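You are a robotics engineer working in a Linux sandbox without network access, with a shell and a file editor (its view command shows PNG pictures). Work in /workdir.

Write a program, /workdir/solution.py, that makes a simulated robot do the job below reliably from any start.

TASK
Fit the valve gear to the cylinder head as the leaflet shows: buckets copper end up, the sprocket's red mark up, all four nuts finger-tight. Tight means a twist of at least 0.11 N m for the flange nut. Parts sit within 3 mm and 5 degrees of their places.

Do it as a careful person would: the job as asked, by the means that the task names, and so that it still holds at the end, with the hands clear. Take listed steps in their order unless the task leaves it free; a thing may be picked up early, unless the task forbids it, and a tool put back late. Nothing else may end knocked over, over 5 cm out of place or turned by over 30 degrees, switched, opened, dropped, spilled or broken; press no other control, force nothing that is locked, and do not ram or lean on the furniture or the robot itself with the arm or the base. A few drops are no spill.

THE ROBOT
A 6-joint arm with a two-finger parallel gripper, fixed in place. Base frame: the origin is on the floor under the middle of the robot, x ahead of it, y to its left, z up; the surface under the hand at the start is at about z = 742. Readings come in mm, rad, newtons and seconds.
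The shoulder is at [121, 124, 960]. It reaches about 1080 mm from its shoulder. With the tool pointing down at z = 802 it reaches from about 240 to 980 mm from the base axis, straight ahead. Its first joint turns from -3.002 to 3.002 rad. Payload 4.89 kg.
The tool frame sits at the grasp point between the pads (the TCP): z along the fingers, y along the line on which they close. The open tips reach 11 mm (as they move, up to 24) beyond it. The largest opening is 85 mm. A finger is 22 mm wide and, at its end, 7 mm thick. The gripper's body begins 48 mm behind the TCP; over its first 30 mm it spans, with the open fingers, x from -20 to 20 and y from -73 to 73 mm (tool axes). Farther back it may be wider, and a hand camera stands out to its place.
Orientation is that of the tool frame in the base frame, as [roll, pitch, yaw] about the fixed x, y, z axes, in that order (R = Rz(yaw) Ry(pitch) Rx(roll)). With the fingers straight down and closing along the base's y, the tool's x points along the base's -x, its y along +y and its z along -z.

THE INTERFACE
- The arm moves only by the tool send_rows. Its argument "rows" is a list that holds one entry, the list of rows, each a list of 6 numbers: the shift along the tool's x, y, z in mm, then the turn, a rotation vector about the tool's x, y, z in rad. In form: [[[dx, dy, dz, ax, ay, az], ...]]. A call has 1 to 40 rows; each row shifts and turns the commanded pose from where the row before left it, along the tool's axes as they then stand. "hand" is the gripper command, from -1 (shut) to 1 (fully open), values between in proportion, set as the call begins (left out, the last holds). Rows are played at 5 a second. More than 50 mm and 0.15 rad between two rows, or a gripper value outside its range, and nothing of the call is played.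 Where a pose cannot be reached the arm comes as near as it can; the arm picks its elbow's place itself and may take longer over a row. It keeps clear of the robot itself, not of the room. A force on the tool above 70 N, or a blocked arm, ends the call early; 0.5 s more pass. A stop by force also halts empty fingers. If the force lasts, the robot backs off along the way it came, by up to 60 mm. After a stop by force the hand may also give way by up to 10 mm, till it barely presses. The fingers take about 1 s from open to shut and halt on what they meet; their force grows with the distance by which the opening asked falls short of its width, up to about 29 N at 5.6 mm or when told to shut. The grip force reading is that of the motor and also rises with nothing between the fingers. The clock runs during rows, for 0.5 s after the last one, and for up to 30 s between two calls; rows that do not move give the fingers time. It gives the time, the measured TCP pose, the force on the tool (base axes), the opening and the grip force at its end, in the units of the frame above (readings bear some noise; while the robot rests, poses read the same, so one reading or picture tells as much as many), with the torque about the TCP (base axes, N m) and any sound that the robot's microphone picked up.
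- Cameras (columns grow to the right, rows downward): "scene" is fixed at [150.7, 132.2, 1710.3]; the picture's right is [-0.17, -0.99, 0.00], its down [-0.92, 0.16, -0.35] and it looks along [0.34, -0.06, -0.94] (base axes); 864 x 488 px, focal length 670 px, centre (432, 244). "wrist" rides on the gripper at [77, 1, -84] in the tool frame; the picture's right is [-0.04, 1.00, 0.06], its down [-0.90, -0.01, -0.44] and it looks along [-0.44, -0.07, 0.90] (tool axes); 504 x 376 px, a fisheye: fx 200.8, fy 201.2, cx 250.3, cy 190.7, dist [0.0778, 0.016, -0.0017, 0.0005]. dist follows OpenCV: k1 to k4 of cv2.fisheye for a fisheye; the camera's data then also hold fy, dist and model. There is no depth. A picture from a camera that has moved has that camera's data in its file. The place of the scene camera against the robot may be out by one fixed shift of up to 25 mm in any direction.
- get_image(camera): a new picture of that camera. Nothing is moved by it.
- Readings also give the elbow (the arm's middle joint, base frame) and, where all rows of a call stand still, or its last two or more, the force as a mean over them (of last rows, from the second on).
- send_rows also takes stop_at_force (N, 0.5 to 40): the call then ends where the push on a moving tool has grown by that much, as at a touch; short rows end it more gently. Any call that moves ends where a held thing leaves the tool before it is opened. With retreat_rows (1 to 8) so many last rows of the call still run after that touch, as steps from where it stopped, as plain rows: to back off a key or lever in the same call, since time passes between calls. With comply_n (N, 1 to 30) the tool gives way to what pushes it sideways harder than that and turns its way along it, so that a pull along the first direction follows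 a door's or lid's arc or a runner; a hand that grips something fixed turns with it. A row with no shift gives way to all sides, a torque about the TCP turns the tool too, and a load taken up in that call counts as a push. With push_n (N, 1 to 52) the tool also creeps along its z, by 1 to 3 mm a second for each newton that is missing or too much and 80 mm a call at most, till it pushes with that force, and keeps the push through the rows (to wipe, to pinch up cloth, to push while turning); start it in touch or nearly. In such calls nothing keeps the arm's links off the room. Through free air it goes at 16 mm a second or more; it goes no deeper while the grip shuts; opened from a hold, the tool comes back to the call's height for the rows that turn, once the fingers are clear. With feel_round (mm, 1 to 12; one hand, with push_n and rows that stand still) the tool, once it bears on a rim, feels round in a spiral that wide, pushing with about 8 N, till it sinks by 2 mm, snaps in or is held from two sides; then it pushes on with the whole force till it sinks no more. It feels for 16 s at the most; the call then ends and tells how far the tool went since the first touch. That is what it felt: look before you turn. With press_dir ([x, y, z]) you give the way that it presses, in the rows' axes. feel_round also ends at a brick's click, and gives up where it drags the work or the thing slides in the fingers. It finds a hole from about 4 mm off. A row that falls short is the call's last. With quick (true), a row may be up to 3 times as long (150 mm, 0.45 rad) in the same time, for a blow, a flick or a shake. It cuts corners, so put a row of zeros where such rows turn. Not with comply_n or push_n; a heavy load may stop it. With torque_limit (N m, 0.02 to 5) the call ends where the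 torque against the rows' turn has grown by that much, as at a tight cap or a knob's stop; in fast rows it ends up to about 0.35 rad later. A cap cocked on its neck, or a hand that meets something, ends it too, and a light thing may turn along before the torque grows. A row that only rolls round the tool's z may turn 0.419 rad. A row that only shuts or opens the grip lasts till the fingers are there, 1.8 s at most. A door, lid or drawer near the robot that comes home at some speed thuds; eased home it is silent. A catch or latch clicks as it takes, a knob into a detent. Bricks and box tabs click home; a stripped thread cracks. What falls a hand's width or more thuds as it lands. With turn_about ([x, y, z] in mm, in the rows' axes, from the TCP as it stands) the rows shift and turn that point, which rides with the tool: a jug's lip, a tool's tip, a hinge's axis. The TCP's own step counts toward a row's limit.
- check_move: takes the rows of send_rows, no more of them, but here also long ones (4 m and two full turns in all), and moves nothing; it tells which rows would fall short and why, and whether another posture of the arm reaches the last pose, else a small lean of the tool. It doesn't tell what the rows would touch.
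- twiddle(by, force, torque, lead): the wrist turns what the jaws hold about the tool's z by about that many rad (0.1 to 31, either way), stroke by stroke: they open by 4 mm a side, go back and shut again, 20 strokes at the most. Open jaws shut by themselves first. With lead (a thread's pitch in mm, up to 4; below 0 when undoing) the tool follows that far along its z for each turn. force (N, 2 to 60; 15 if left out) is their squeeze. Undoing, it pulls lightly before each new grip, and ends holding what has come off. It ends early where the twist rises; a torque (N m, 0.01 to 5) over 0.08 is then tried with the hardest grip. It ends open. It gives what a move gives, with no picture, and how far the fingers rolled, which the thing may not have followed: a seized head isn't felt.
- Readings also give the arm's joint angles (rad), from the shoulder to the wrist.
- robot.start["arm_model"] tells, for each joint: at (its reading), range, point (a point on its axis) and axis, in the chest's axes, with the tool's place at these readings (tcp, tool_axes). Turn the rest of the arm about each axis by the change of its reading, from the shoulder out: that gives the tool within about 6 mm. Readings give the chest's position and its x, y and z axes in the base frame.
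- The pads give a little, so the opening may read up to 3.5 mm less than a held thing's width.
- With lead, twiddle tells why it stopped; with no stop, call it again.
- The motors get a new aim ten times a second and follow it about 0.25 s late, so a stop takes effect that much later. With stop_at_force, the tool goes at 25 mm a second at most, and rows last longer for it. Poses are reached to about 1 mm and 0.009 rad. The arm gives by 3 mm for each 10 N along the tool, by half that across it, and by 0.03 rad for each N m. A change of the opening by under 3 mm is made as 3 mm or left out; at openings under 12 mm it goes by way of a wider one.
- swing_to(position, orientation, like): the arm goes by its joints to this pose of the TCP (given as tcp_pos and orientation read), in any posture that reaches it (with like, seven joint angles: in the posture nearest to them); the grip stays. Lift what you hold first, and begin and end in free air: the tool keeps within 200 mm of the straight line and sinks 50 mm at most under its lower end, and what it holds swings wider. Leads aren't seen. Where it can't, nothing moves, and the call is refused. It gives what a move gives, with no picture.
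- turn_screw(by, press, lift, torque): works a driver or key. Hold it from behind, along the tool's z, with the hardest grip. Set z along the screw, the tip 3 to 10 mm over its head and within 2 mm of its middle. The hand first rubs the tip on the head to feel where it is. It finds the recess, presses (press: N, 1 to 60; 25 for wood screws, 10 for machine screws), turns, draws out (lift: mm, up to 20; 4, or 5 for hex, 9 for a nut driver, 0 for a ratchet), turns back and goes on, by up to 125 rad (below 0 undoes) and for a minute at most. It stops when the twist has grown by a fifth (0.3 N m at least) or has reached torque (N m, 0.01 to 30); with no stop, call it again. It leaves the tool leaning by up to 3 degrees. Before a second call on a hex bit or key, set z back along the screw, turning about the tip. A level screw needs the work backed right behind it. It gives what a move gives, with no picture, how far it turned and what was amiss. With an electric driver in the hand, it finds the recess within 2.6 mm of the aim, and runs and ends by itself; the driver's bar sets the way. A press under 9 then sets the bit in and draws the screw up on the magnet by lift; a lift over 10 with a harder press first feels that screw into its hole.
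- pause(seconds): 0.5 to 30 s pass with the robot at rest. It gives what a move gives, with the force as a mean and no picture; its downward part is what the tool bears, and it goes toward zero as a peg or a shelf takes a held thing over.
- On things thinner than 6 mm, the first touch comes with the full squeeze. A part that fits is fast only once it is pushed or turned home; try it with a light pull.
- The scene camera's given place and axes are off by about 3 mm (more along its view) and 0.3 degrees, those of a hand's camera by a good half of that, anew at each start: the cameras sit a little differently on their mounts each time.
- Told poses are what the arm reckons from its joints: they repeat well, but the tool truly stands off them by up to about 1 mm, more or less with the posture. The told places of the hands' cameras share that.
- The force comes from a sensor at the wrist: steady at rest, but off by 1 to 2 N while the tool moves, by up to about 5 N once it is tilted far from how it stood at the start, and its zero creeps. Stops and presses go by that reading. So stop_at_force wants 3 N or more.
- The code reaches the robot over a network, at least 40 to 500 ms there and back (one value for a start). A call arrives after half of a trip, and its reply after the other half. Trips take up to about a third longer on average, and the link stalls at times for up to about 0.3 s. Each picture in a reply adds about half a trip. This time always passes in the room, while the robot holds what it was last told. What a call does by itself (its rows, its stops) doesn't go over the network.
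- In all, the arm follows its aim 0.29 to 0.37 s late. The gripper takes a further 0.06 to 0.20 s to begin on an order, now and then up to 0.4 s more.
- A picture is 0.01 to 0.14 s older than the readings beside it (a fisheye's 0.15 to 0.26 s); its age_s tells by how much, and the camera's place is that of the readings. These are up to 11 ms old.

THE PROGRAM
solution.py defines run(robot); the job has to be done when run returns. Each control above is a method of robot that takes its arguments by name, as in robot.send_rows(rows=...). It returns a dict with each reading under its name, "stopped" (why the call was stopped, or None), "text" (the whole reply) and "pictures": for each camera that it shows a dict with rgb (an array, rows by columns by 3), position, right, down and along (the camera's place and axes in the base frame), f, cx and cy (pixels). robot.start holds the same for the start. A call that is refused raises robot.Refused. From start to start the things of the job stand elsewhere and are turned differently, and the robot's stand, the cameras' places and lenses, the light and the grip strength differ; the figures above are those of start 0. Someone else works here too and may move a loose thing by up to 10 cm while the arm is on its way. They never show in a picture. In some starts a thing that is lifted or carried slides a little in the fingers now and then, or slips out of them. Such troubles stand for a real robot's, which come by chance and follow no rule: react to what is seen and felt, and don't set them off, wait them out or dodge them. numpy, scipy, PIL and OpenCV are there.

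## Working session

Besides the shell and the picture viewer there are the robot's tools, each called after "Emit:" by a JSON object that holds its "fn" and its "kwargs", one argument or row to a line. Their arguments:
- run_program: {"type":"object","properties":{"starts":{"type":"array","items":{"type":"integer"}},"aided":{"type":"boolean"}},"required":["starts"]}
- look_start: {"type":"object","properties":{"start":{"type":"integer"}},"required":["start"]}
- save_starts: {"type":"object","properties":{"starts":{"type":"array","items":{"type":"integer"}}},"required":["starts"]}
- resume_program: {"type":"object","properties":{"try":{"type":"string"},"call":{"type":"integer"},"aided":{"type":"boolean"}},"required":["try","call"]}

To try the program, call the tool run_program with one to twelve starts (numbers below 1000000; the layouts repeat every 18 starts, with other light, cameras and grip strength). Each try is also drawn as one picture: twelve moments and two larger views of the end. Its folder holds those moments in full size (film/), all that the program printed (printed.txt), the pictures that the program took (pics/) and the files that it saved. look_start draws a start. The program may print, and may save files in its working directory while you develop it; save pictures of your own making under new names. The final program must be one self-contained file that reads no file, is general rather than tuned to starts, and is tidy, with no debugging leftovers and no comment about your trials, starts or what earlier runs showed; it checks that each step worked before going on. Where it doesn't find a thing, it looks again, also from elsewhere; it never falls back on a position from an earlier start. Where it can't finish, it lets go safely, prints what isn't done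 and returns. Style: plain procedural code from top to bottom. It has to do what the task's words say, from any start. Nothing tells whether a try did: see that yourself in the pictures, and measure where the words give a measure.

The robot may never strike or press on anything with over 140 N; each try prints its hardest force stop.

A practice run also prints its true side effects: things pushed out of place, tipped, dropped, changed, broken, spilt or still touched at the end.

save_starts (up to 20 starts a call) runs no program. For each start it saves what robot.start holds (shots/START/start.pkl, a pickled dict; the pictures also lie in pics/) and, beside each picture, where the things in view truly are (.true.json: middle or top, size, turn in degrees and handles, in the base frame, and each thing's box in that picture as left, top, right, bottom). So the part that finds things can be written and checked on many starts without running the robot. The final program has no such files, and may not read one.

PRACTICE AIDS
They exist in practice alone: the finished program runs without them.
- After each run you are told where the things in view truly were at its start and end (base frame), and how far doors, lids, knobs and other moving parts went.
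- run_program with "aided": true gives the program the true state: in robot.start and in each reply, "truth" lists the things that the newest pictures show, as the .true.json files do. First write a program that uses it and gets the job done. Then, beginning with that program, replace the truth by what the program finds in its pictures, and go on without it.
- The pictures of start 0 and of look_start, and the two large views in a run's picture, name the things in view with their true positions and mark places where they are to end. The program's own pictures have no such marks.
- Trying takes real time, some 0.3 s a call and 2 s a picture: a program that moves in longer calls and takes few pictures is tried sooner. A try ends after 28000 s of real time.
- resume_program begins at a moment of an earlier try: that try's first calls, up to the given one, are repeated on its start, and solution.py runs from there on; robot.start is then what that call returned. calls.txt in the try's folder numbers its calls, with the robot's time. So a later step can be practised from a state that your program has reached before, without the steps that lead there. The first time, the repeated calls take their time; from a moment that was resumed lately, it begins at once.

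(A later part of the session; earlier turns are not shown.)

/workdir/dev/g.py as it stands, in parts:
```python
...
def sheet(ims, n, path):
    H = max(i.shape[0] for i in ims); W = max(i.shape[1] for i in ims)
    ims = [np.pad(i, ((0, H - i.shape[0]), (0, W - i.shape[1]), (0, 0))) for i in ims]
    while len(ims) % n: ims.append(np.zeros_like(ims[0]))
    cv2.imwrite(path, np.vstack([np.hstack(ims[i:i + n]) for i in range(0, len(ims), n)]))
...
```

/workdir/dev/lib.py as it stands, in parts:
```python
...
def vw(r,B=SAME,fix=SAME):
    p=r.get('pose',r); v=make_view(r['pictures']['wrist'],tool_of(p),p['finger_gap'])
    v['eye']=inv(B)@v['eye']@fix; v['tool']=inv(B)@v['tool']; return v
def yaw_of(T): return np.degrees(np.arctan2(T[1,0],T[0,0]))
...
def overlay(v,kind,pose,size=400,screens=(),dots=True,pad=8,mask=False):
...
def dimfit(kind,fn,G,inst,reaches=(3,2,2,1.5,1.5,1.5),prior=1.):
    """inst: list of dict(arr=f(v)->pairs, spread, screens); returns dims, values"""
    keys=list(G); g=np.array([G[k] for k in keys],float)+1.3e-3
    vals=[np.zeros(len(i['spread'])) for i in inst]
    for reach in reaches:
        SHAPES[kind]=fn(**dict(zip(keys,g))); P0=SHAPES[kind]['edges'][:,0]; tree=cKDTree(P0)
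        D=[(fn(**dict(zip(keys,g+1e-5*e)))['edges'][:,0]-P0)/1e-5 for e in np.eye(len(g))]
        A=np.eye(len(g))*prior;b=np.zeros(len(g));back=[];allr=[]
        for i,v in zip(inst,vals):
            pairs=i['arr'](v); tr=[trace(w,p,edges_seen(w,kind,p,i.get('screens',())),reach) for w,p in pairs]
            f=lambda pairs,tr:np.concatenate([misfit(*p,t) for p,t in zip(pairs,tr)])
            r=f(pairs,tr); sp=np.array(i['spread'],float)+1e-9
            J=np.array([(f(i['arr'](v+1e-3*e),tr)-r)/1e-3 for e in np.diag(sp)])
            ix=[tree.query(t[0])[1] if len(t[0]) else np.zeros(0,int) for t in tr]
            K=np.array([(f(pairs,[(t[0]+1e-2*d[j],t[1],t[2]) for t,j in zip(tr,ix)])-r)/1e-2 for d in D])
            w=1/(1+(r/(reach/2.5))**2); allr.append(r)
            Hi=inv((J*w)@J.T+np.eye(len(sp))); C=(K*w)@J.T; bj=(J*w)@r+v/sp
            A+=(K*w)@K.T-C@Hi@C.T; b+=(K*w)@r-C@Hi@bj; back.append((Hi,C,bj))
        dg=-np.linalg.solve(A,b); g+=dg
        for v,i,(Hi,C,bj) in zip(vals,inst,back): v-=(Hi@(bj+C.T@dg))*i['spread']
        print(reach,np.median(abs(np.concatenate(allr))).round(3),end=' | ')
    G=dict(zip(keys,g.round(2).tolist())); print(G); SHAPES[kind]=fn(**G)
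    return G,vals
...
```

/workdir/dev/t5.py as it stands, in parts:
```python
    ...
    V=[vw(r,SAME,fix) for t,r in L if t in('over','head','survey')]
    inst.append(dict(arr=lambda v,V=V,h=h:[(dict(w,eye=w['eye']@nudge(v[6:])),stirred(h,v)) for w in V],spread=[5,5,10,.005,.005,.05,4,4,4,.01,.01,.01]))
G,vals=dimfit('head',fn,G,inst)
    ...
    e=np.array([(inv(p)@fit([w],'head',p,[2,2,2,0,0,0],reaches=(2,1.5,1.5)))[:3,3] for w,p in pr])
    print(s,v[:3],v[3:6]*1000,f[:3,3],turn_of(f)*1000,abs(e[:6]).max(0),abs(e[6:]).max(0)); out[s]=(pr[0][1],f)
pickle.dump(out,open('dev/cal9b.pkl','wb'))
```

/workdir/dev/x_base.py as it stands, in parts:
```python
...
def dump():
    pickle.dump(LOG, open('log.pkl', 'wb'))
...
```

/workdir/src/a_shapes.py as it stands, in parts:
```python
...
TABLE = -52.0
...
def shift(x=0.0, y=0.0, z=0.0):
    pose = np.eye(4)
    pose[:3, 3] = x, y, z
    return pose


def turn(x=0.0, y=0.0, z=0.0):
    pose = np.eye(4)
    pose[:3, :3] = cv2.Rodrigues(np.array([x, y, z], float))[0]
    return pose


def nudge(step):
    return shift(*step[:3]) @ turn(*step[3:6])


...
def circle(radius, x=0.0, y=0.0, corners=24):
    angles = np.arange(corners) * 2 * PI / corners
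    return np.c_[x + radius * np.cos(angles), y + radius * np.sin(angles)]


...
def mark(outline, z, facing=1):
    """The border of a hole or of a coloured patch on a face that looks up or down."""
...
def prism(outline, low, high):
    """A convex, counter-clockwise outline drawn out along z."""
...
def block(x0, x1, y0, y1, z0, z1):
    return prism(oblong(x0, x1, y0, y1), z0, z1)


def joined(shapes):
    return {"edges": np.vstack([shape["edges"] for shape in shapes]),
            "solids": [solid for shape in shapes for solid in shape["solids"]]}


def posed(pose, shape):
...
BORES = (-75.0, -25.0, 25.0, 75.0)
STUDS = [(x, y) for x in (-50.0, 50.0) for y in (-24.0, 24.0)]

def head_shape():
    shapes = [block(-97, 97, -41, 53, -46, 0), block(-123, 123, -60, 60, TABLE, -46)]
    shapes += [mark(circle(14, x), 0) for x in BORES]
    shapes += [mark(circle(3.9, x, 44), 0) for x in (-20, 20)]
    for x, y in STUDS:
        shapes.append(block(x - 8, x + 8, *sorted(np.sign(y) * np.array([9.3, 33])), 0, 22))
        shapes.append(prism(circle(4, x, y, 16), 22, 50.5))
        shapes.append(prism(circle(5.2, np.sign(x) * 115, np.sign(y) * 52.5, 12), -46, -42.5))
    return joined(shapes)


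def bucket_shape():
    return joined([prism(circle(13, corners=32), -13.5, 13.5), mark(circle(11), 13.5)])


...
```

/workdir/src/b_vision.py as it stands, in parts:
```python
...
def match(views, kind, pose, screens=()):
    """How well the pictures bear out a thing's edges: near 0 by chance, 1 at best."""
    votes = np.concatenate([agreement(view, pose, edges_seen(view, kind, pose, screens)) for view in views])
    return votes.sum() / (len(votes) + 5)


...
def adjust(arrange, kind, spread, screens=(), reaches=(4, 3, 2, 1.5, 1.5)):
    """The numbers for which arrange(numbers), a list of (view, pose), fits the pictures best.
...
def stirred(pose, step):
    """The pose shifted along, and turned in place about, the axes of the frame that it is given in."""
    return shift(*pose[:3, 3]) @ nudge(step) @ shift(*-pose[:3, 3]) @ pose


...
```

```bash
cd /workdir && python3 - <<'E'
s=open('dev/t5.py').read()
s=s.replace("dict(w,eye=w['eye']@nudge(v[6:]))","dict(w,eye=w['eye']@nudge(v[6:]),f=w['f']+v[12],fy=w['fy']+v[13],cx=w['cx']+v[14],cy=w['cy']+v[15],dist=np.array(w['dist'])+[v[16],0,0,0])").replace(".01,.01,.01]",".01,.01,.01,2,2,2,2,.01]")
s=s.replace("print(s,v[:3],","print(s,v[12:16],round(v[16]*1000,1),")
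open('dev/t5b.py','w').write(s.replace("cal9b","cal9c"))
E
python3 dev/t5b.py
```

```text
3 0.398 | 2 0.308 | 2 0.304 | 1.5 0.3 | 1.5 0.297 | 1.5 0.296 | {'X': 97.3, 'y0': -40.83, 'y1': 53.54, 'PX': 123.9, 'PY': 61.65, 'pz': -46.63, 'br': 13.93, 'hr': 3.6, 'hx': 20.05, 'hy': 44.47, 'b1': 24.96, 'b2': 75.27, 'pw': 7.89, 'ur': 9.26, 'pl': 32.89, 'ph': 22.4, 'sr': 3.78, 'sx': 50.02, 'sy': 24.0, 'sz': 51.86, 'R': 5.35, 'bx': 114.93, 'by': 52.48, 'bz': -41.54}
10 [ 0.24  0.06 -1.61  0.21] -0.8 [ 1.58  3.41 -1.85] [-0.33  0.39  2.57] [-1.36 -6.03  2.23] [0.32 0.17 0.32] [0.34 0.79 0.49]
11 [ 0.64  0.79 -1.73 -0.07] -1.5 [ 3.7   2.45 -1.16] [-0.96  0.84 -5.13] [-1.22 -7.48 -1.61] [0.19 0.13 0.94] [0.7  0.41 0.94]
12 [ 0.45  0.33 -1.46 -0.3 ] -0.3 [ 0.03  3.1  -0.53] [-0.28 -0.68  1.73] [-1.94 -2.95  1.17] [0.29 0.07 0.64] [0.55 0.95 0.94]
13 [ 0.25 -0.14 -2.29 -0.25] -1.0 [-2.17  1.21 -1.75] [ 0.35  1.35 -1.93] [-2.5  -4.91 -2.66] [0.13 0.26 0.52] [1.14 0.52 1.06]
14 [-0.08 -0.07 -0.87  0.26] 0.8 [-0.61  1.82 -0.91] [0.03 0.93 0.41] [-4.09 -1.72  2.75] [0.22 0.22 0.37] [1.12 0.88 0.82]
16 [ 1.62  1.13 -1.49  0.71] -3.0 [1.81 3.57 3.6 ] [-0.51  0.42  2.45] [-2.33 -5.25 -6.34] [0.21 0.21 0.45] [0.72 0.82 1.17]
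2 [ 0.79  0.74 -0.22 -0.67] -1.7 [-0.17  1.95  4.15] [-0.13  1.29 -0.52] [0.98 2.3  2.18] [0.45 0.25 0.67] [0.8  0.57 1.27]
3 [ 0.19  0.43 -0.8   0.58] -1.0 [ 0.22  1.3  -1.35] [-0.34 -0.02  0.25] [-7.31 -2.95  0.26] [0.16 0.29 0.23] [0.35 0.33 0.32]
5 [ 0.61  0.95 -1.04 -0.43] -0.3 [-0.8   0.23  3.64] [ 1.99  0.67 -1.88] [-3.54 -3.43  1.59] [0.42 0.34 0.95] [2.12 1.6  2.22]
6 [ 0.12  0.22 -1.07 -1.08] -0.7 [-4.46  1.1   3.83] [-0.4  -1.44  1.2 ] [-1.45 -4.26 -0.88] [0.46 0.33 0.93] [1.25 1.26 1.38]
8 [ 0.62  1.   -1.23 -0.05] -2.4 [-1.26 -0.49 -2.12] [ 0.31 -0.26  1.77] [-3.6  -2.31 -0.56] [0.26 0.17 1.1 ] [2.02 1.77 2.21]
9 [ 0.78  0.65 -0.69  0.6 ] -2.1 [-0.68 -0.43 -1.99] [ 0.54  1.76 -1.3 ] [-2.7  -0.11  0.76] [0.18 0.11 0.37] [0.47 0.41 0.53]
```

```bash
cd /workdir && python3 - <<'E'
s=open('src/a_shapes.py').read()
a=s.index('def head_shape'); b=s.index('def bucket_shape')
s=s[:a]+'''def head_shape():
    shapes = [top_of(block(-97.2, 97.2, -41, 53.4, -46, 0)), top_of(block(-124, 124, -61.5, 61.5, TABLE, -46.5)),
              bulk_of(block(-97, 97, -53, -41, -40, -8))]
    shapes += [mark(circle(14, x), 0) for x in BORES]
    shapes += [mark(circle(3.6, x, 44.3), 0) for x in (-20, 20)]
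    shapes += [bulk_of(block(x - 8, x + 8, -10, 10, 0, 15)) for x in (-50, 50)]
    for x, y in STUDS:
        shapes.append(top_of(block(x - 8, x + 8, *sorted(np.sign(y) * np.array([9.3, 33])), 0, 22)))
        shapes.append(prism(circle(3.85, x, y, 16), 20, 51))
        shapes.append(top_of(prism(circle(5.3, np.sign(x) * 115, np.sign(y) * 52.5, 12), -46, -42)))
    return joined(shapes)


'''+s[b:]
s=s.replace('''def joined(shapes):''','''def top_of(shape):
    heights = shape["edges"][:, 0, 2]
    return dict(shape, edges=shape["edges"][heights == heights.max()])


def bulk_of(shape):
    return dict(shape, edges=shape["edges"][:0])


def joined(shapes):''')
open('src/a_shapes.py','w').write(s)
E
cat > dev/t6.py <<'E'
from lib import *
for d in ('003','005','007','008'):
    L=pickle.load(open(f'runs/{d}_start0/log.pkl','rb'))
    print(d,[(i,t) for i,(t,r) in enumerate(L) if 'wrist' in r.get('pictures',{})])
L=pickle.load(open('runs/004_start0/log.pkl','rb'))
C=[r for t,r in L if t=='head']; PS=[r for t,r in L if t=='pose']
V=[vw(dict(c,pose=p)) for c,p in zip(C,PS)]
h=shift(501.47,67.19,794)@turn(z=np.radians(-84.26))
arr=lambda v:[(dict(w,eye=w['eye']@nudge(v[6:])),stirred(h,v)) for w in V]
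st=adjust(arr,'head',[5,5,10,0,0,.05,4,4,4,.01,.01,.01],reaches=(7,6,5,4,3,3,2,1.5,1.5))
print(st)
cal=pickle.load(open('dev/cal9b.pkl','rb')); cal[0]=(stirred(h,st),nudge(st[6:])); pickle.dump(cal,open('dev/cal.pkl','wb'))
E
python3 dev/t6.py
```

```text
003 [(1, 'a'), (2, 'a'), (3, 'head'), (4, 'head'), (5, 'head'), (6, 'head'), (7, 'head'), (8, 'head'), (9, 'head'), (10, 'head'), (11, 'head'), (12, 'part'), (13, 'part'), (14, 'part'), (15, 'part'), (16, 'part'), (17, 'part'), (18, 'part'), (19, 'part'), (20, 'part'), (21, 'part')]
005 [(0, 'bucket'), (1, 'bucket'), (2, 'bucket'), (3, 'bucket'), (4, 'bucket'), (5, 'bucket'), (6, 'hbucket'), (7, 'abucket'), (8, 'dbucket'), (9, 'hbucket'), (10, 'abucket'), (11, 'dbucket'), (12, 'hbucket'), (13, 'abucket'), (14, 'dbucket'), (15, 'hbucket'), (16, 'abucket'), (17, 'dbucket'), (18, 'pipe'), (19, 'pipe'), (20, 'pipe'), (21, 'pipe'), (22, 'pipe'), (23, 'pipe'), (24, 'hpipe'), (25, 'apipe'), (26, 'apipe'), (27, 'apipe'), (28, 'dpipe'), (29, 'cam'), (30, 'cam'), (31, 'cam'), (32, 'cam'), (33, 'cam'), (34, 'cam')]
007 [(0, 'dpipe'), (1, 'lying'), (2, 'lying'), (3, 'lying'), (4, 'lying'), (5, 'cam'), (6, 'hcam'), (7, 'acam'), (8, 'acam'), (9, 'dcam'), (10, 'cap'), (11, 'hcap'), (12, 'acap'), (13, 'dcap'), (14, 'cap'), (15, 'hcap'), (16, 'acap'), (17, 'dcap'), (18, 'nut'), (19, 'hnut'), (20, 'anut'), (21, 'anut'), (22, 'tnut'), (23, 'tnut'), (24, 'tnut'), (25, 'tnut'), (26, 'dnut'), (27, 'nut'), (28, 'hnut'), (29, 'anut'), (30, 'anut'), (31, 'tnut'), (32, 'tnut'), (33, 'tnut'), (34, 'dnut'), (35, 'nut'), (36, 'hnut'), (37, 'anut'), (38, 'anut'), (39, 'tnut'), (40, 'tnut'), (41, 'tnut'), (42, 'dnut')]
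008 [(0, 'cam'), (1, 'hcam'), (2, 'acam'), (3, 'acam'), (4, 'dcam'), (5, 'cap'), (6, 'hcap'), (7, 'acap'), (8, 'dcap'), (9, 'cap'), (10, 'hcap'), (11, 'acap'), (12, 'dcap')]
[-0.1  -0.02 -1.1   0.    0.    0.    0.78  1.83  2.05 -0.01  0.01 -0.  ]
```

```bash
cd /workdir && cat > dev/t6.py <<'E'
from lib import *
cal=pickle.load(open('dev/cal.pkl','rb'));B,fix=cal[0]
L5=pickle.load(open('runs/005_start0/log.pkl','rb'));L7=pickle.load(open('runs/007_start0/log.pkl','rb'))
ims=[]
V=[vw(r,B,fix) for t,r in L5 if t=='pipe']
p=fit(V,'pipe',shift(-205,-146,TABLE+33),[3,3,3,0,0,.05]);print(p[:3,3],yaw_of(p),match(V,'pipe',p))
ims+=[overlay(v,'pipe',p,400) for v in V[1:4]]
v=vw(L5[24][1],B,fix); ims.append(overlay(v,'pipe',shift(*v['tool'][:3,3])@shift(z=-39),400,mask=True))
V=[vw(r,B,fix) for t,r in L5 if t=='cam']
p=inv(B)@shift(260,168,761)@turn(z=np.radians(-79))@turn(y=-.09)@turn(x=.19)@shift(-11.5)
p=fit(V,'camshaft',p,[3,3,3,.1,.05,.05]);print(p[:3,3],Rotation.from_matrix(p[:3,:3]).as_euler('xyz',degrees=True),match(V,'camshaft',p))
c=[overlay(v,'camshaft',p,800) for v in (V[1],V[4])]
for i,k,dz,y in((11,'cap',-23,0),(19,'nut',-21.5,0)):
    v=vw(L7[i][1],B,fix); ims.append(overlay(v,k,v['tool']@turn(x=PI)@shift(z=dz)@turn(z=PI/2),400,mask=True))
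v=vw(L5[6][1],B,fix); ims.append(overlay(v,'bucket',v['tool']@turn(x=PI)@shift(z=-25.5),400,mask=True))
v=vw(L7[18][1],B,fix); ims.append(overlay(vw(L7[21][1],B,fix),'nut',vw(L7[21][1],B,fix)['tool']@turn(x=PI)@shift(z=-21.5),400,dots=False,pad=20))
sheet(ims,4,'v/a.png');sheet(c,2,'v/b.png')
E
python3 dev/t6.py
```

```text
[-205.69 -144.17  -20.18] -0.1071857861738936 0.3914743667658584
[-135.52 -230.15  -33.47] [ 9.12 -4.91  5.06] 0.44153559450060254
```

View /workdir/v/a.png

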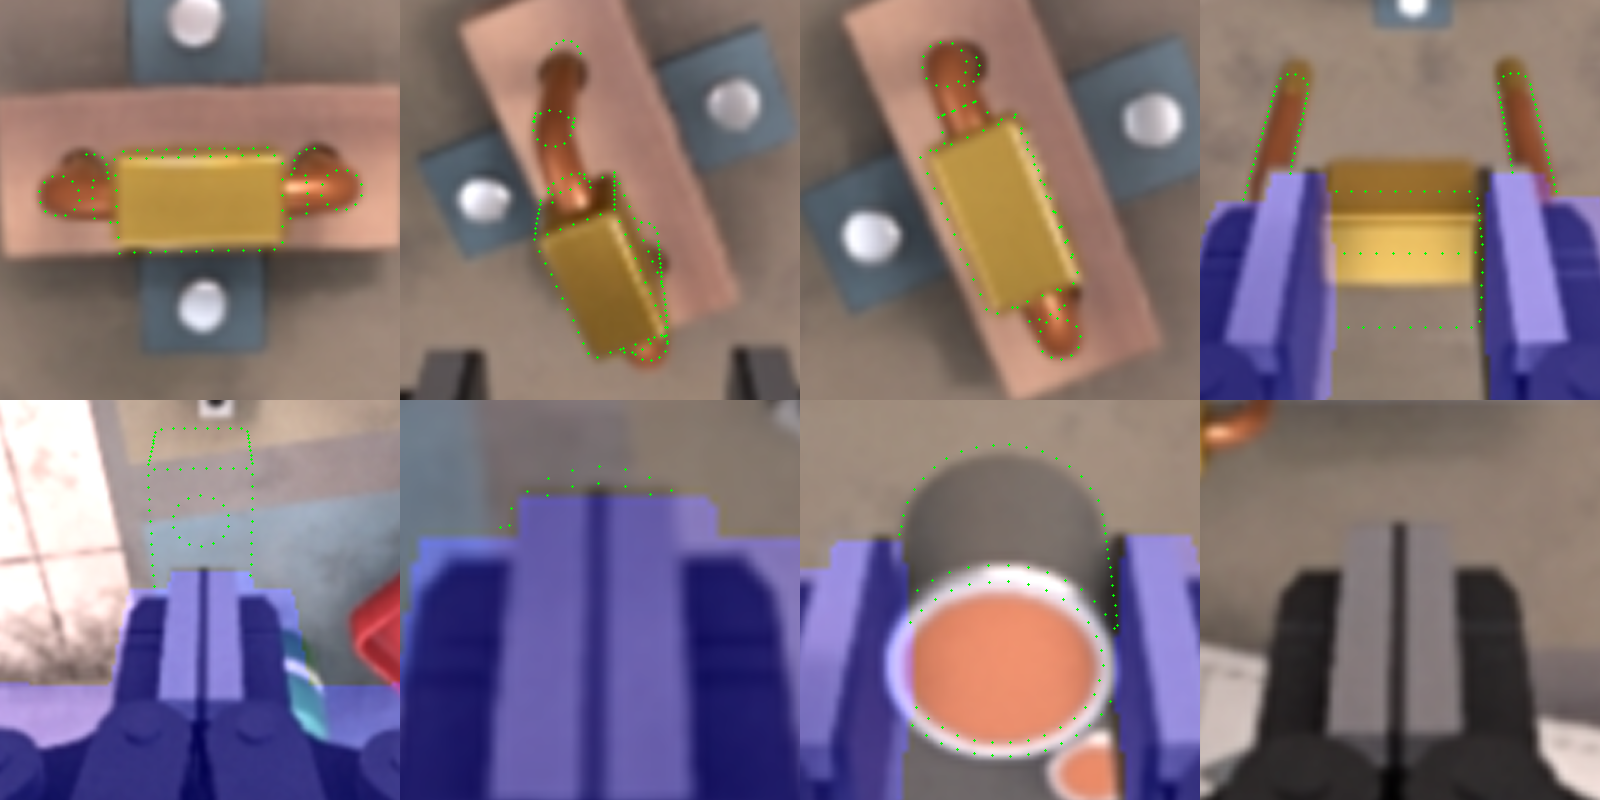

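View /workdir/v/b.png

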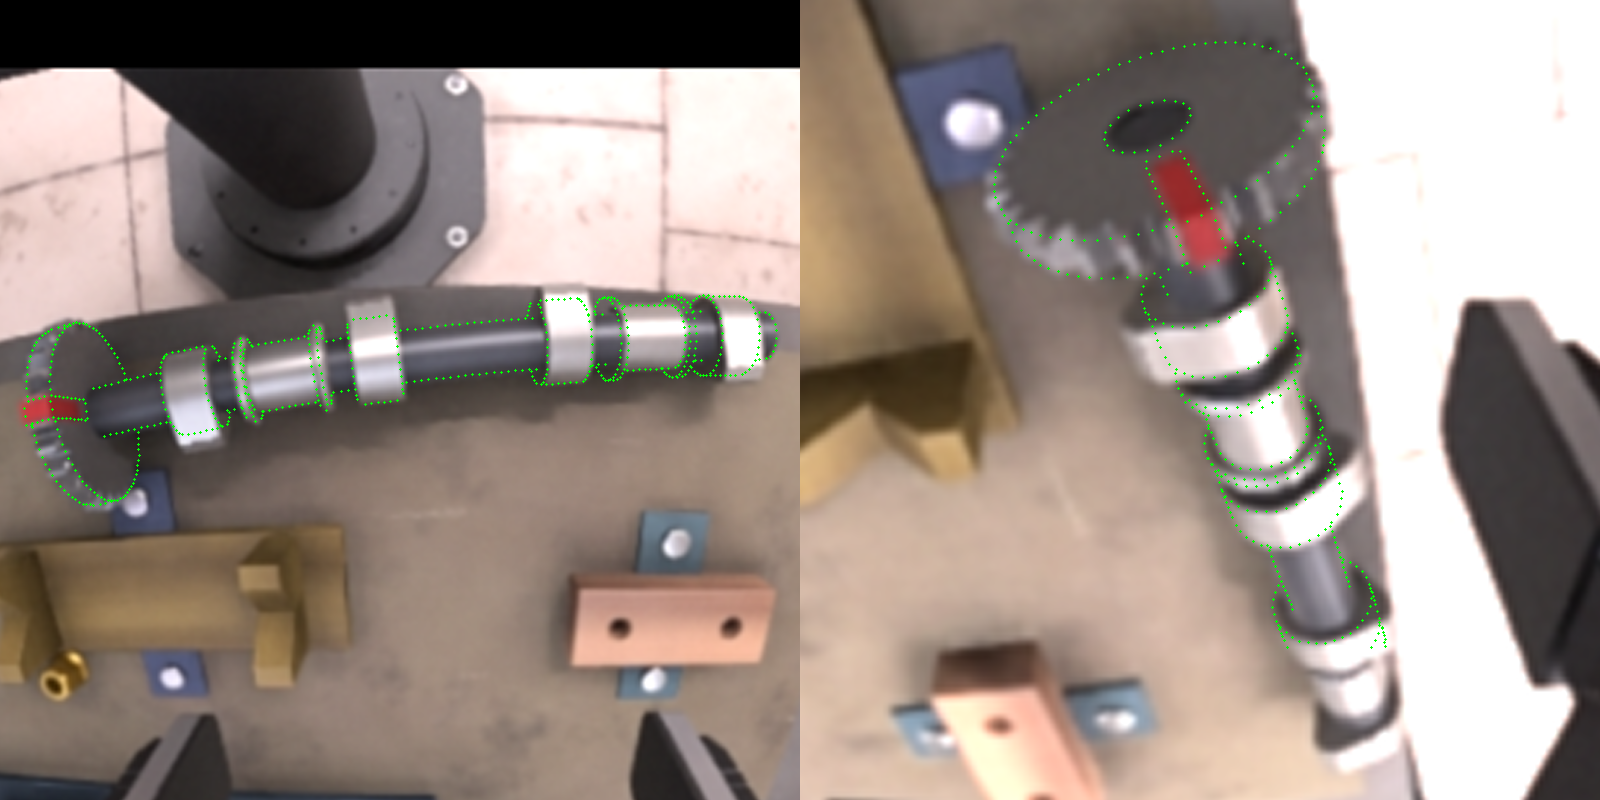

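```bash
cd /workdir && cat > dev/t7.py <<'E'
from lib import *
cal=pickle.load(open('dev/cal.pkl','rb'))
def only(shape,rule): return dict(shape,edges=shape['edges'][rule(*shape['edges'][:,0].T)])
def tube(a,b,r):
    (x0,z0),(x1,z1)=a,b; l=np.hypot(x1-x0,z1-z0)
    return posed(shift(x0,0,z0)@turn(y=np.arctan2(x1-x0,z1-z0)),only(prism(circle(r,corners=16),0,l),lambda x,y,z:(z>0)&(z<l)))
def pipe(bx,by,z0,z1,r,lx,zc,zb,xb):
    shapes=[block(-bx,bx,-by,by,z0,z1)]
    for s in(-1,1):
        path=[(s*lx,-29),(s*lx,zb),(s*(xb+(lx-xb)*.707),zb+(zc-zb)*.707),(s*xb,zc),(s*9,zc)]
        shapes+=[tube(a,b,r) for a,b in zip(path,path[1:])]
    return joined(shapes)
def lobe(r,n,rn,a):
    t=np.arccos((r-rn)/(n-rn)); u=np.linspace(t,2*PI-t,18); w=np.linspace(-t,t,7)
    return np.vstack([r*np.c_[np.cos(u+a),np.sin(u+a)],(n-rn)*np.array([np.cos(a),np.sin(a)])+rn*np.c_[np.cos(w+a),np.sin(w+a)]])
def cam(r,x0,x1,R,s0,s1,w,m0,m1,j,jw,c,c0,c1,b,n,rn,a0,a1,a2,a3,lw):
    shapes=[prism(circle(r),x0,x1),prism(circle(R),s0,s1),block(-w,w,m0,m1,s0-.5,s1+.5)]
    shapes+=[prism(circle(j),x-jw,x+jw) for x in(-50,50)]+[prism(circle(c),50-c1,50-c0),prism(circle(c),50+c0,50+c1)]
    shapes+=[prism(lobe(b,n,rn,a/10),x-lw,x+lw) for x,a in zip(BORES,(a0,a1,a2,a3))]
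    return posed(ALONG_X,joined(shapes))
def cap(w,l,h,r,y0): return joined([block(-w,w,-l,l,-h,h)]+[mark(circle(r,0,y),h) for y in(-y0,y0)])
def nut(R,z,H,r,h): return joined([prism(circle(R),-h,z),prism(circle(H,corners=6),z,h),mark(circle(r),h)])
def bucket(R,h,r): return joined([prism(circle(R,corners=32),-h,h),mark(circle(r),h)])
F=dict(pipe=(pipe,dict(bx=10.5,by=6,z0=16,z1=29,r=3,lx=20,zc=22,zb=13,xb=11),'oil pipe'),
 camshaft=(cam,dict(r=7,x0=-90,x1=113,R=26,s0=105,s1=112,w=2.8,m0=9,m1=27,j=9,jw=9,c=11.5,c0=9,c1=11,b=11.5,n=17,rn=6,a0=7,a1=25,a2=28,a3=5,lw=6),'camshaft'),
 cap=(cap,dict(w=8,l=33,h=9,r=4.5,y0=24),'bearing cap'),nut=(nut,dict(R=8.5,z=-4.5,H=7.5,r=4,h=7),'flange nut'),bucket=(bucket,dict(R=13,h=13.5,r=11),'tappet bucket'))
LL={s:pickle.load(open(f'runs/009_start{s}/log.pkl','rb')) for s in cal if s}
L5=pickle.load(open('runs/005_start0/log.pkl','rb'))
ims=[]
for kind,(fn,G,name) in F.items():
    SHAPES[kind]=fn(**G); inst=[]
    for s,(B,fix) in cal.items():
        if s: L=LL[s]; t=[t for t in L[0][1]['truth'] if t['name']==name][0]; V=[vw(r,B,fix) for g,r in L if g[2:]==name]
        elif kind in('pipe','camshaft'): t=[t for t in json.load(open('shots/0/pics/000_scene.true.json'))['things'] if t['name']==name][0]; V=[vw(r,B,fix) for g,r in L5 if g==kind[:3] or g==kind]
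        else: continue
        p=inv(B)@shift(*t['centre'])@turn(z=np.radians(t['yaw']))
        if kind=='camshaft': p=p@(turn(y=-.09)@turn(x=.15) if t['tilt']>3 else SAME)@shift(-11.5)
        if s: V+=sorted([vw(r,B,fix) for g,r in L if g=='survey'],key=lambda v:norm(v['eye'][:2,3]-p[:2,3]))[:2]
        sp=[3,3,3,.1,.05,.05] if kind=='camshaft' else [3,3,3,0,0,.05*(kind!='bucket')]
        q=fit(V,kind,p,sp)
        inst.append(dict(arr=lambda v,V=V,q=q:[(w,stirred(q,v)) for w in V],spread=sp,p=p,s=s))
    G,vals=dimfit(kind,fn,G,inst,reaches=(3,3,2,2,1.5,1.5,1.5))
    E=[]
    for i,v in zip(inst,vals):
        pr=i['arr'](v); q=pr[0][1]; E.append([*(q[:3,3]-i['p'][:3,3]),q[2,3]-TABLE,*Rotation.from_matrix(q[:3,:3]).as_euler('xyz',degrees=True)[:2],yaw_of(q)-yaw_of(i['p']),match([a for a,b in pr],kind,q)])
        if i['s']==2: ims+=[overlay(w,kind,q,400) for w,q in pr[:2]]
    E=np.array(E); print(kind,E.mean(0),E.std(0))
    if kind=='camshaft': print(E)
sheet(ims,4,'v/a.png')
E
python3 dev/t7.py
```

```text
3 0.394 | 3 0.337 | 2 0.327 | 2 0.323 | 1.5 0.319 | 1.5 0.314 | 1.5 0.316 | {'bx': 10.39, 'by': 5.81, 'z0': 14.82, 'z1': 29.19, 'r': 2.89, 'lx': 20.1, 'zc': 22.17, 'zb': 13.91, 'xb': 11.08}
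pipe [-0.45  0.01 -1.36 32.79  0.07  0.06 -0.59  0.6 ] [0.57 0.48 0.73 0.42 0.12 0.05 0.58 0.03]Traceback (most recent call last):
  File "/workdir/dev/t7.py", line 42, in <module>
    G,vals=dimfit(kind,fn,G,inst,reaches=(3,3,2,2,1.5,1.5,1.5))
           ~~~~~~^^^^^^^^^^^^^^^^^^^^^^^^^^^^^^^^^^^^^^^^^^^^^^
  File "/workdir/dev/lib.py", line 31, in dimfit
    D=[(fn(**dict(zip(keys,g+1e-5*e)))['edges'][:,0]-P0)/1e-5 for e in np.eye(len(g))]
        ~~~~~~~~~~~~~~~~~~~~~~~~~~~~~~~~~~~~~~~~~~~~^~~
ValueError: operands could not be broadcast together with shapes (4406,3) (4410,3) 
```

View /workdir/v/a.png

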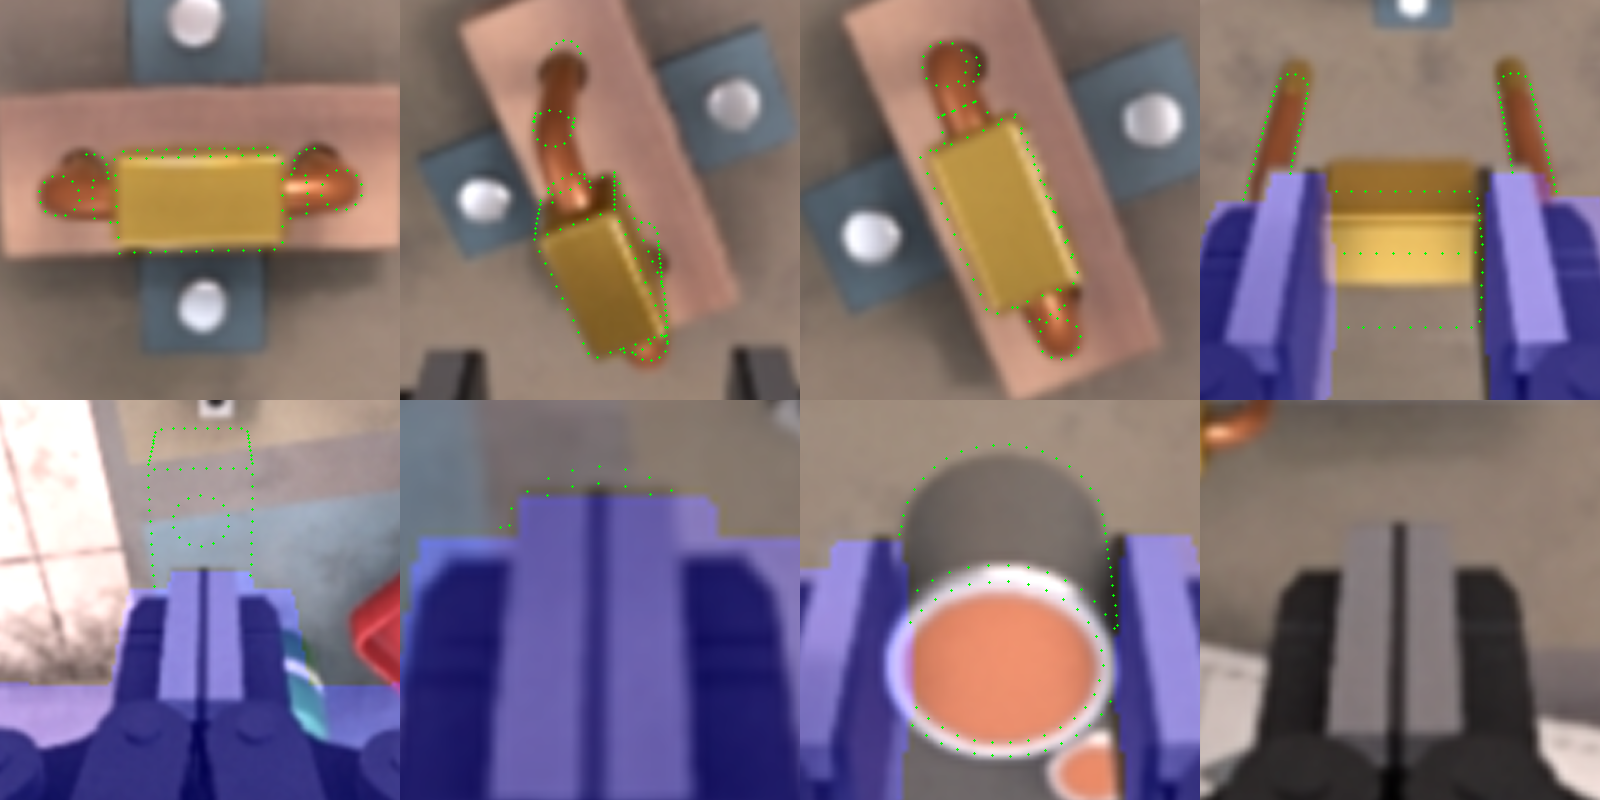

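```bash
cd /workdir && sed -i 's/float)+1.3e-3/float)+np.random.default_rng(1).uniform(.002,.02,len(keys))/' dev/lib.py && python3 dev/t7.py
```

```text
3 0.4 | 3 0.336 | 2 0.323 | 2 0.322 | 1.5 0.317 | 1.5 0.315 | 1.5 0.309 | {'bx': 10.39, 'by': 5.81, 'z0': 14.84, 'z1': 29.22, 'r': 2.89, 'lx': 20.11, 'zc': 22.09, 'zb': 13.77, 'xb': 11.54}
pipe [-0.45  0.01 -1.39 32.77  0.07  0.06 -0.58  0.6 ] [0.57 0.49 0.73 0.43 0.12 0.05 0.58 0.03]
3 0.513 | 3 0.429 | 2 0.385 | 2 0.367 | 1.5 0.34 | 1.5 0.325 | 1.5 0.318 | {'r': 7.41, 'x0': -89.21, 'x1': 113.29, 'R': 25.79, 's0': 106.22, 's1': 113.17, 'w': 2.72, 'm0': 12.09, 'm1': 27.97, 'j': 8.85, 'jw': 8.91, 'c': 11.27, 'c0': 9.21, 'c1': 11.82, 'b': 11.24, 'n': 15.87, 'rn': 4.72, 'a0': 6.31, 'a1': 25.88, 'a2': 28.58, 'a3': 4.61, 'lw': 6.02}
camshaft [-0.07  0.   -0.66 24.74  5.93 -2.58 -0.08  0.46] [0.37 0.5  0.78 7.84 5.35 2.25 0.32 0.03]
[[ 0.16 -0.07 -1.18 18.11 10.53 -4.48 -0.11  0.45]
 [-0.7   0.25 -0.51 18.04 11.37 -4.37  0.15  0.45]
 [ 0.13  0.29 -0.21 18.98 10.87 -4.28 -0.32  0.47]
 [ 0.46 -0.71 -0.3  34.92 -0.38  0.25  0.36  0.49]
 [ 0.13 -0.37 -0.56 18.49 11.12 -4.7   0.33  0.45]
 [-0.3  -0.62 -0.58 17.61  5.77 -4.79 -0.36  0.41]
 [ 0.38 -0.45 -1.46 17.99 11.07 -4.56  0.09  0.46]
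 [-0.65  0.14 -0.77 21.14 10.51 -2.59  0.16  0.45]
 [ 0.33  0.5  -0.48 34.65 -1.07  0.14 -0.66  0.42]
 [-0.08 -0.48 -2.24 34.01 -0.14  0.16  0.31  0.47]
 [-0.47 -0.06 -0.8  34.44 -0.74  0.12 -0.2   0.45]
 [-0.37  0.68  1.33 34.93 -0.7   0.25 -0.51  0.46]
 [ 0.02  0.96 -0.8  18.27  8.91 -4.67 -0.23  0.53]]
3 0.214 | 3 0.2 | 2 0.203 | 2 0.196 | 1.5 0.192 | 1.5 0.188 | 1.5 0.187 | {'w': 7.94, 'l': 32.9, 'h': 8.36, 'r': 4.18, 'y0': 23.99}
cap [ 0.04 -0.05 -0.38  9.65  0.01 -0.04 29.92  0.78] [ 0.41  0.42  0.65  0.27  0.11  0.11 99.39  0.02]
3 0.55 | 3 0.494 | 2 0.468 | 2 0.448 | 1.5 0.418 | 1.5 0.396 | 1.5 0.385 | {'R': 7.04, 'z': -2.37, 'H': 7.13, 'r': 3.42, 'h': 8.9}
nut [-0.   -0.08 -2.46  5.34  0.04 -0.01  1.2   0.54] [0.45 0.41 0.64 0.41 0.1  0.12 1.3  0.06]
3 0.54 | 3 0.544 | 2 0.553 | 2 0.513 | 1.5 0.257 | 1.5 0.23 | 1.5 0.225 | {'R': 12.79, 'h': 13.29, 'r': 12.87}
bucket [ 0.08 -0.31 -0.64 14.11  0.02  0.02  0.    0.79] [0.51 0.42 1.14 0.64 0.08 0.14 0.   0.03]
```

View /workdir/v/a.png

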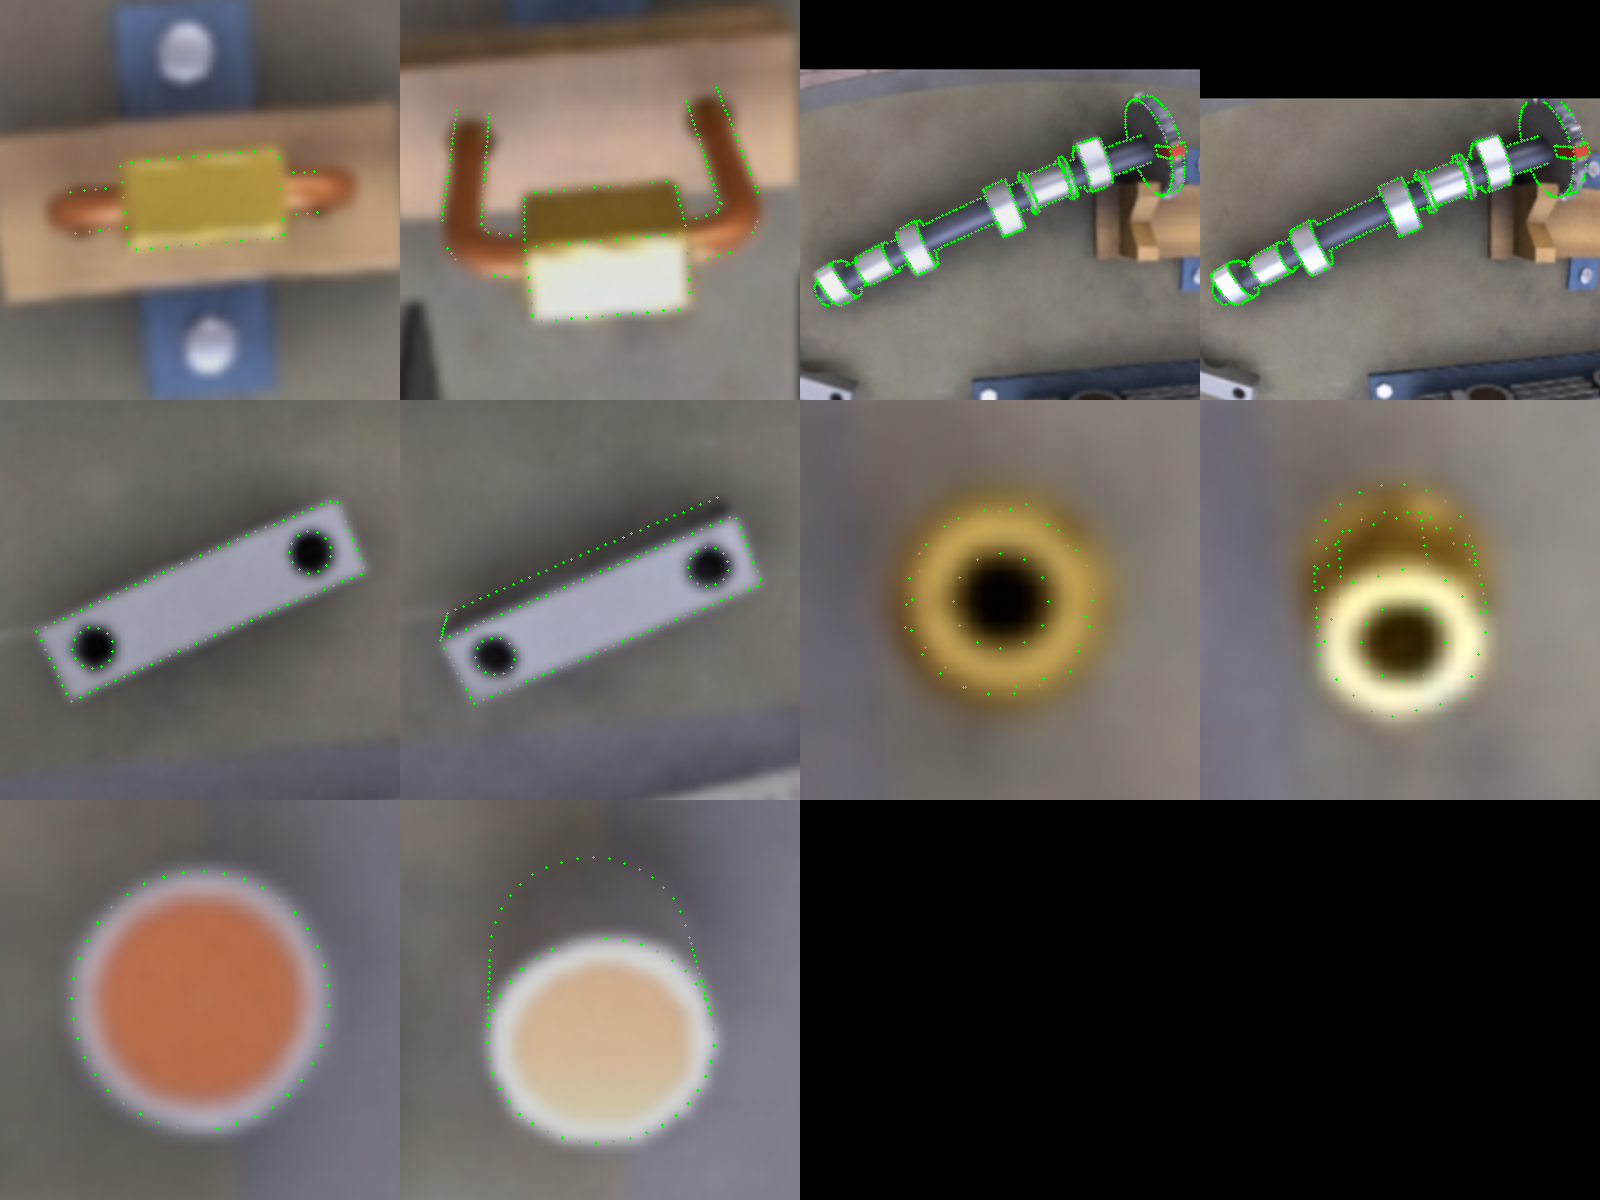

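```bash
cd /workdir && cat > dev/t6.py <<'E'
from lib import *
cal=pickle.load(open('dev/cal.pkl','rb'));B,fix=cal[0]
L8=pickle.load(open('runs/008_start0/log.pkl','rb'));L7=pickle.load(open('runs/007_start0/log.pkl','rb'))
ims=[]
for i in (28,30,36,38):
    v=vw(L7[i][1],B,fix); p=v['tool']@turn(x=PI)@shift(z=-21.5)
    ims.append(overlay(v,'nut',p,400,dots=i in(28,36),pad=14))
for i in (6,7,10):
    v=vw(L8[i][1],B,fix); p=v['tool']@turn(x=PI)@shift(z=-23)@turn(z=PI/2)
    ims.append(overlay(v,'cap',p,400,dots=i!=7,pad=14))
v=vw(L7[42][1],B,fix); ims.append(overlay(v,'head',SAME,400,dots=False))
sheet(ims,4,'v/b.png')
E
python3 dev/t6.py
```

```text
(no output)
```

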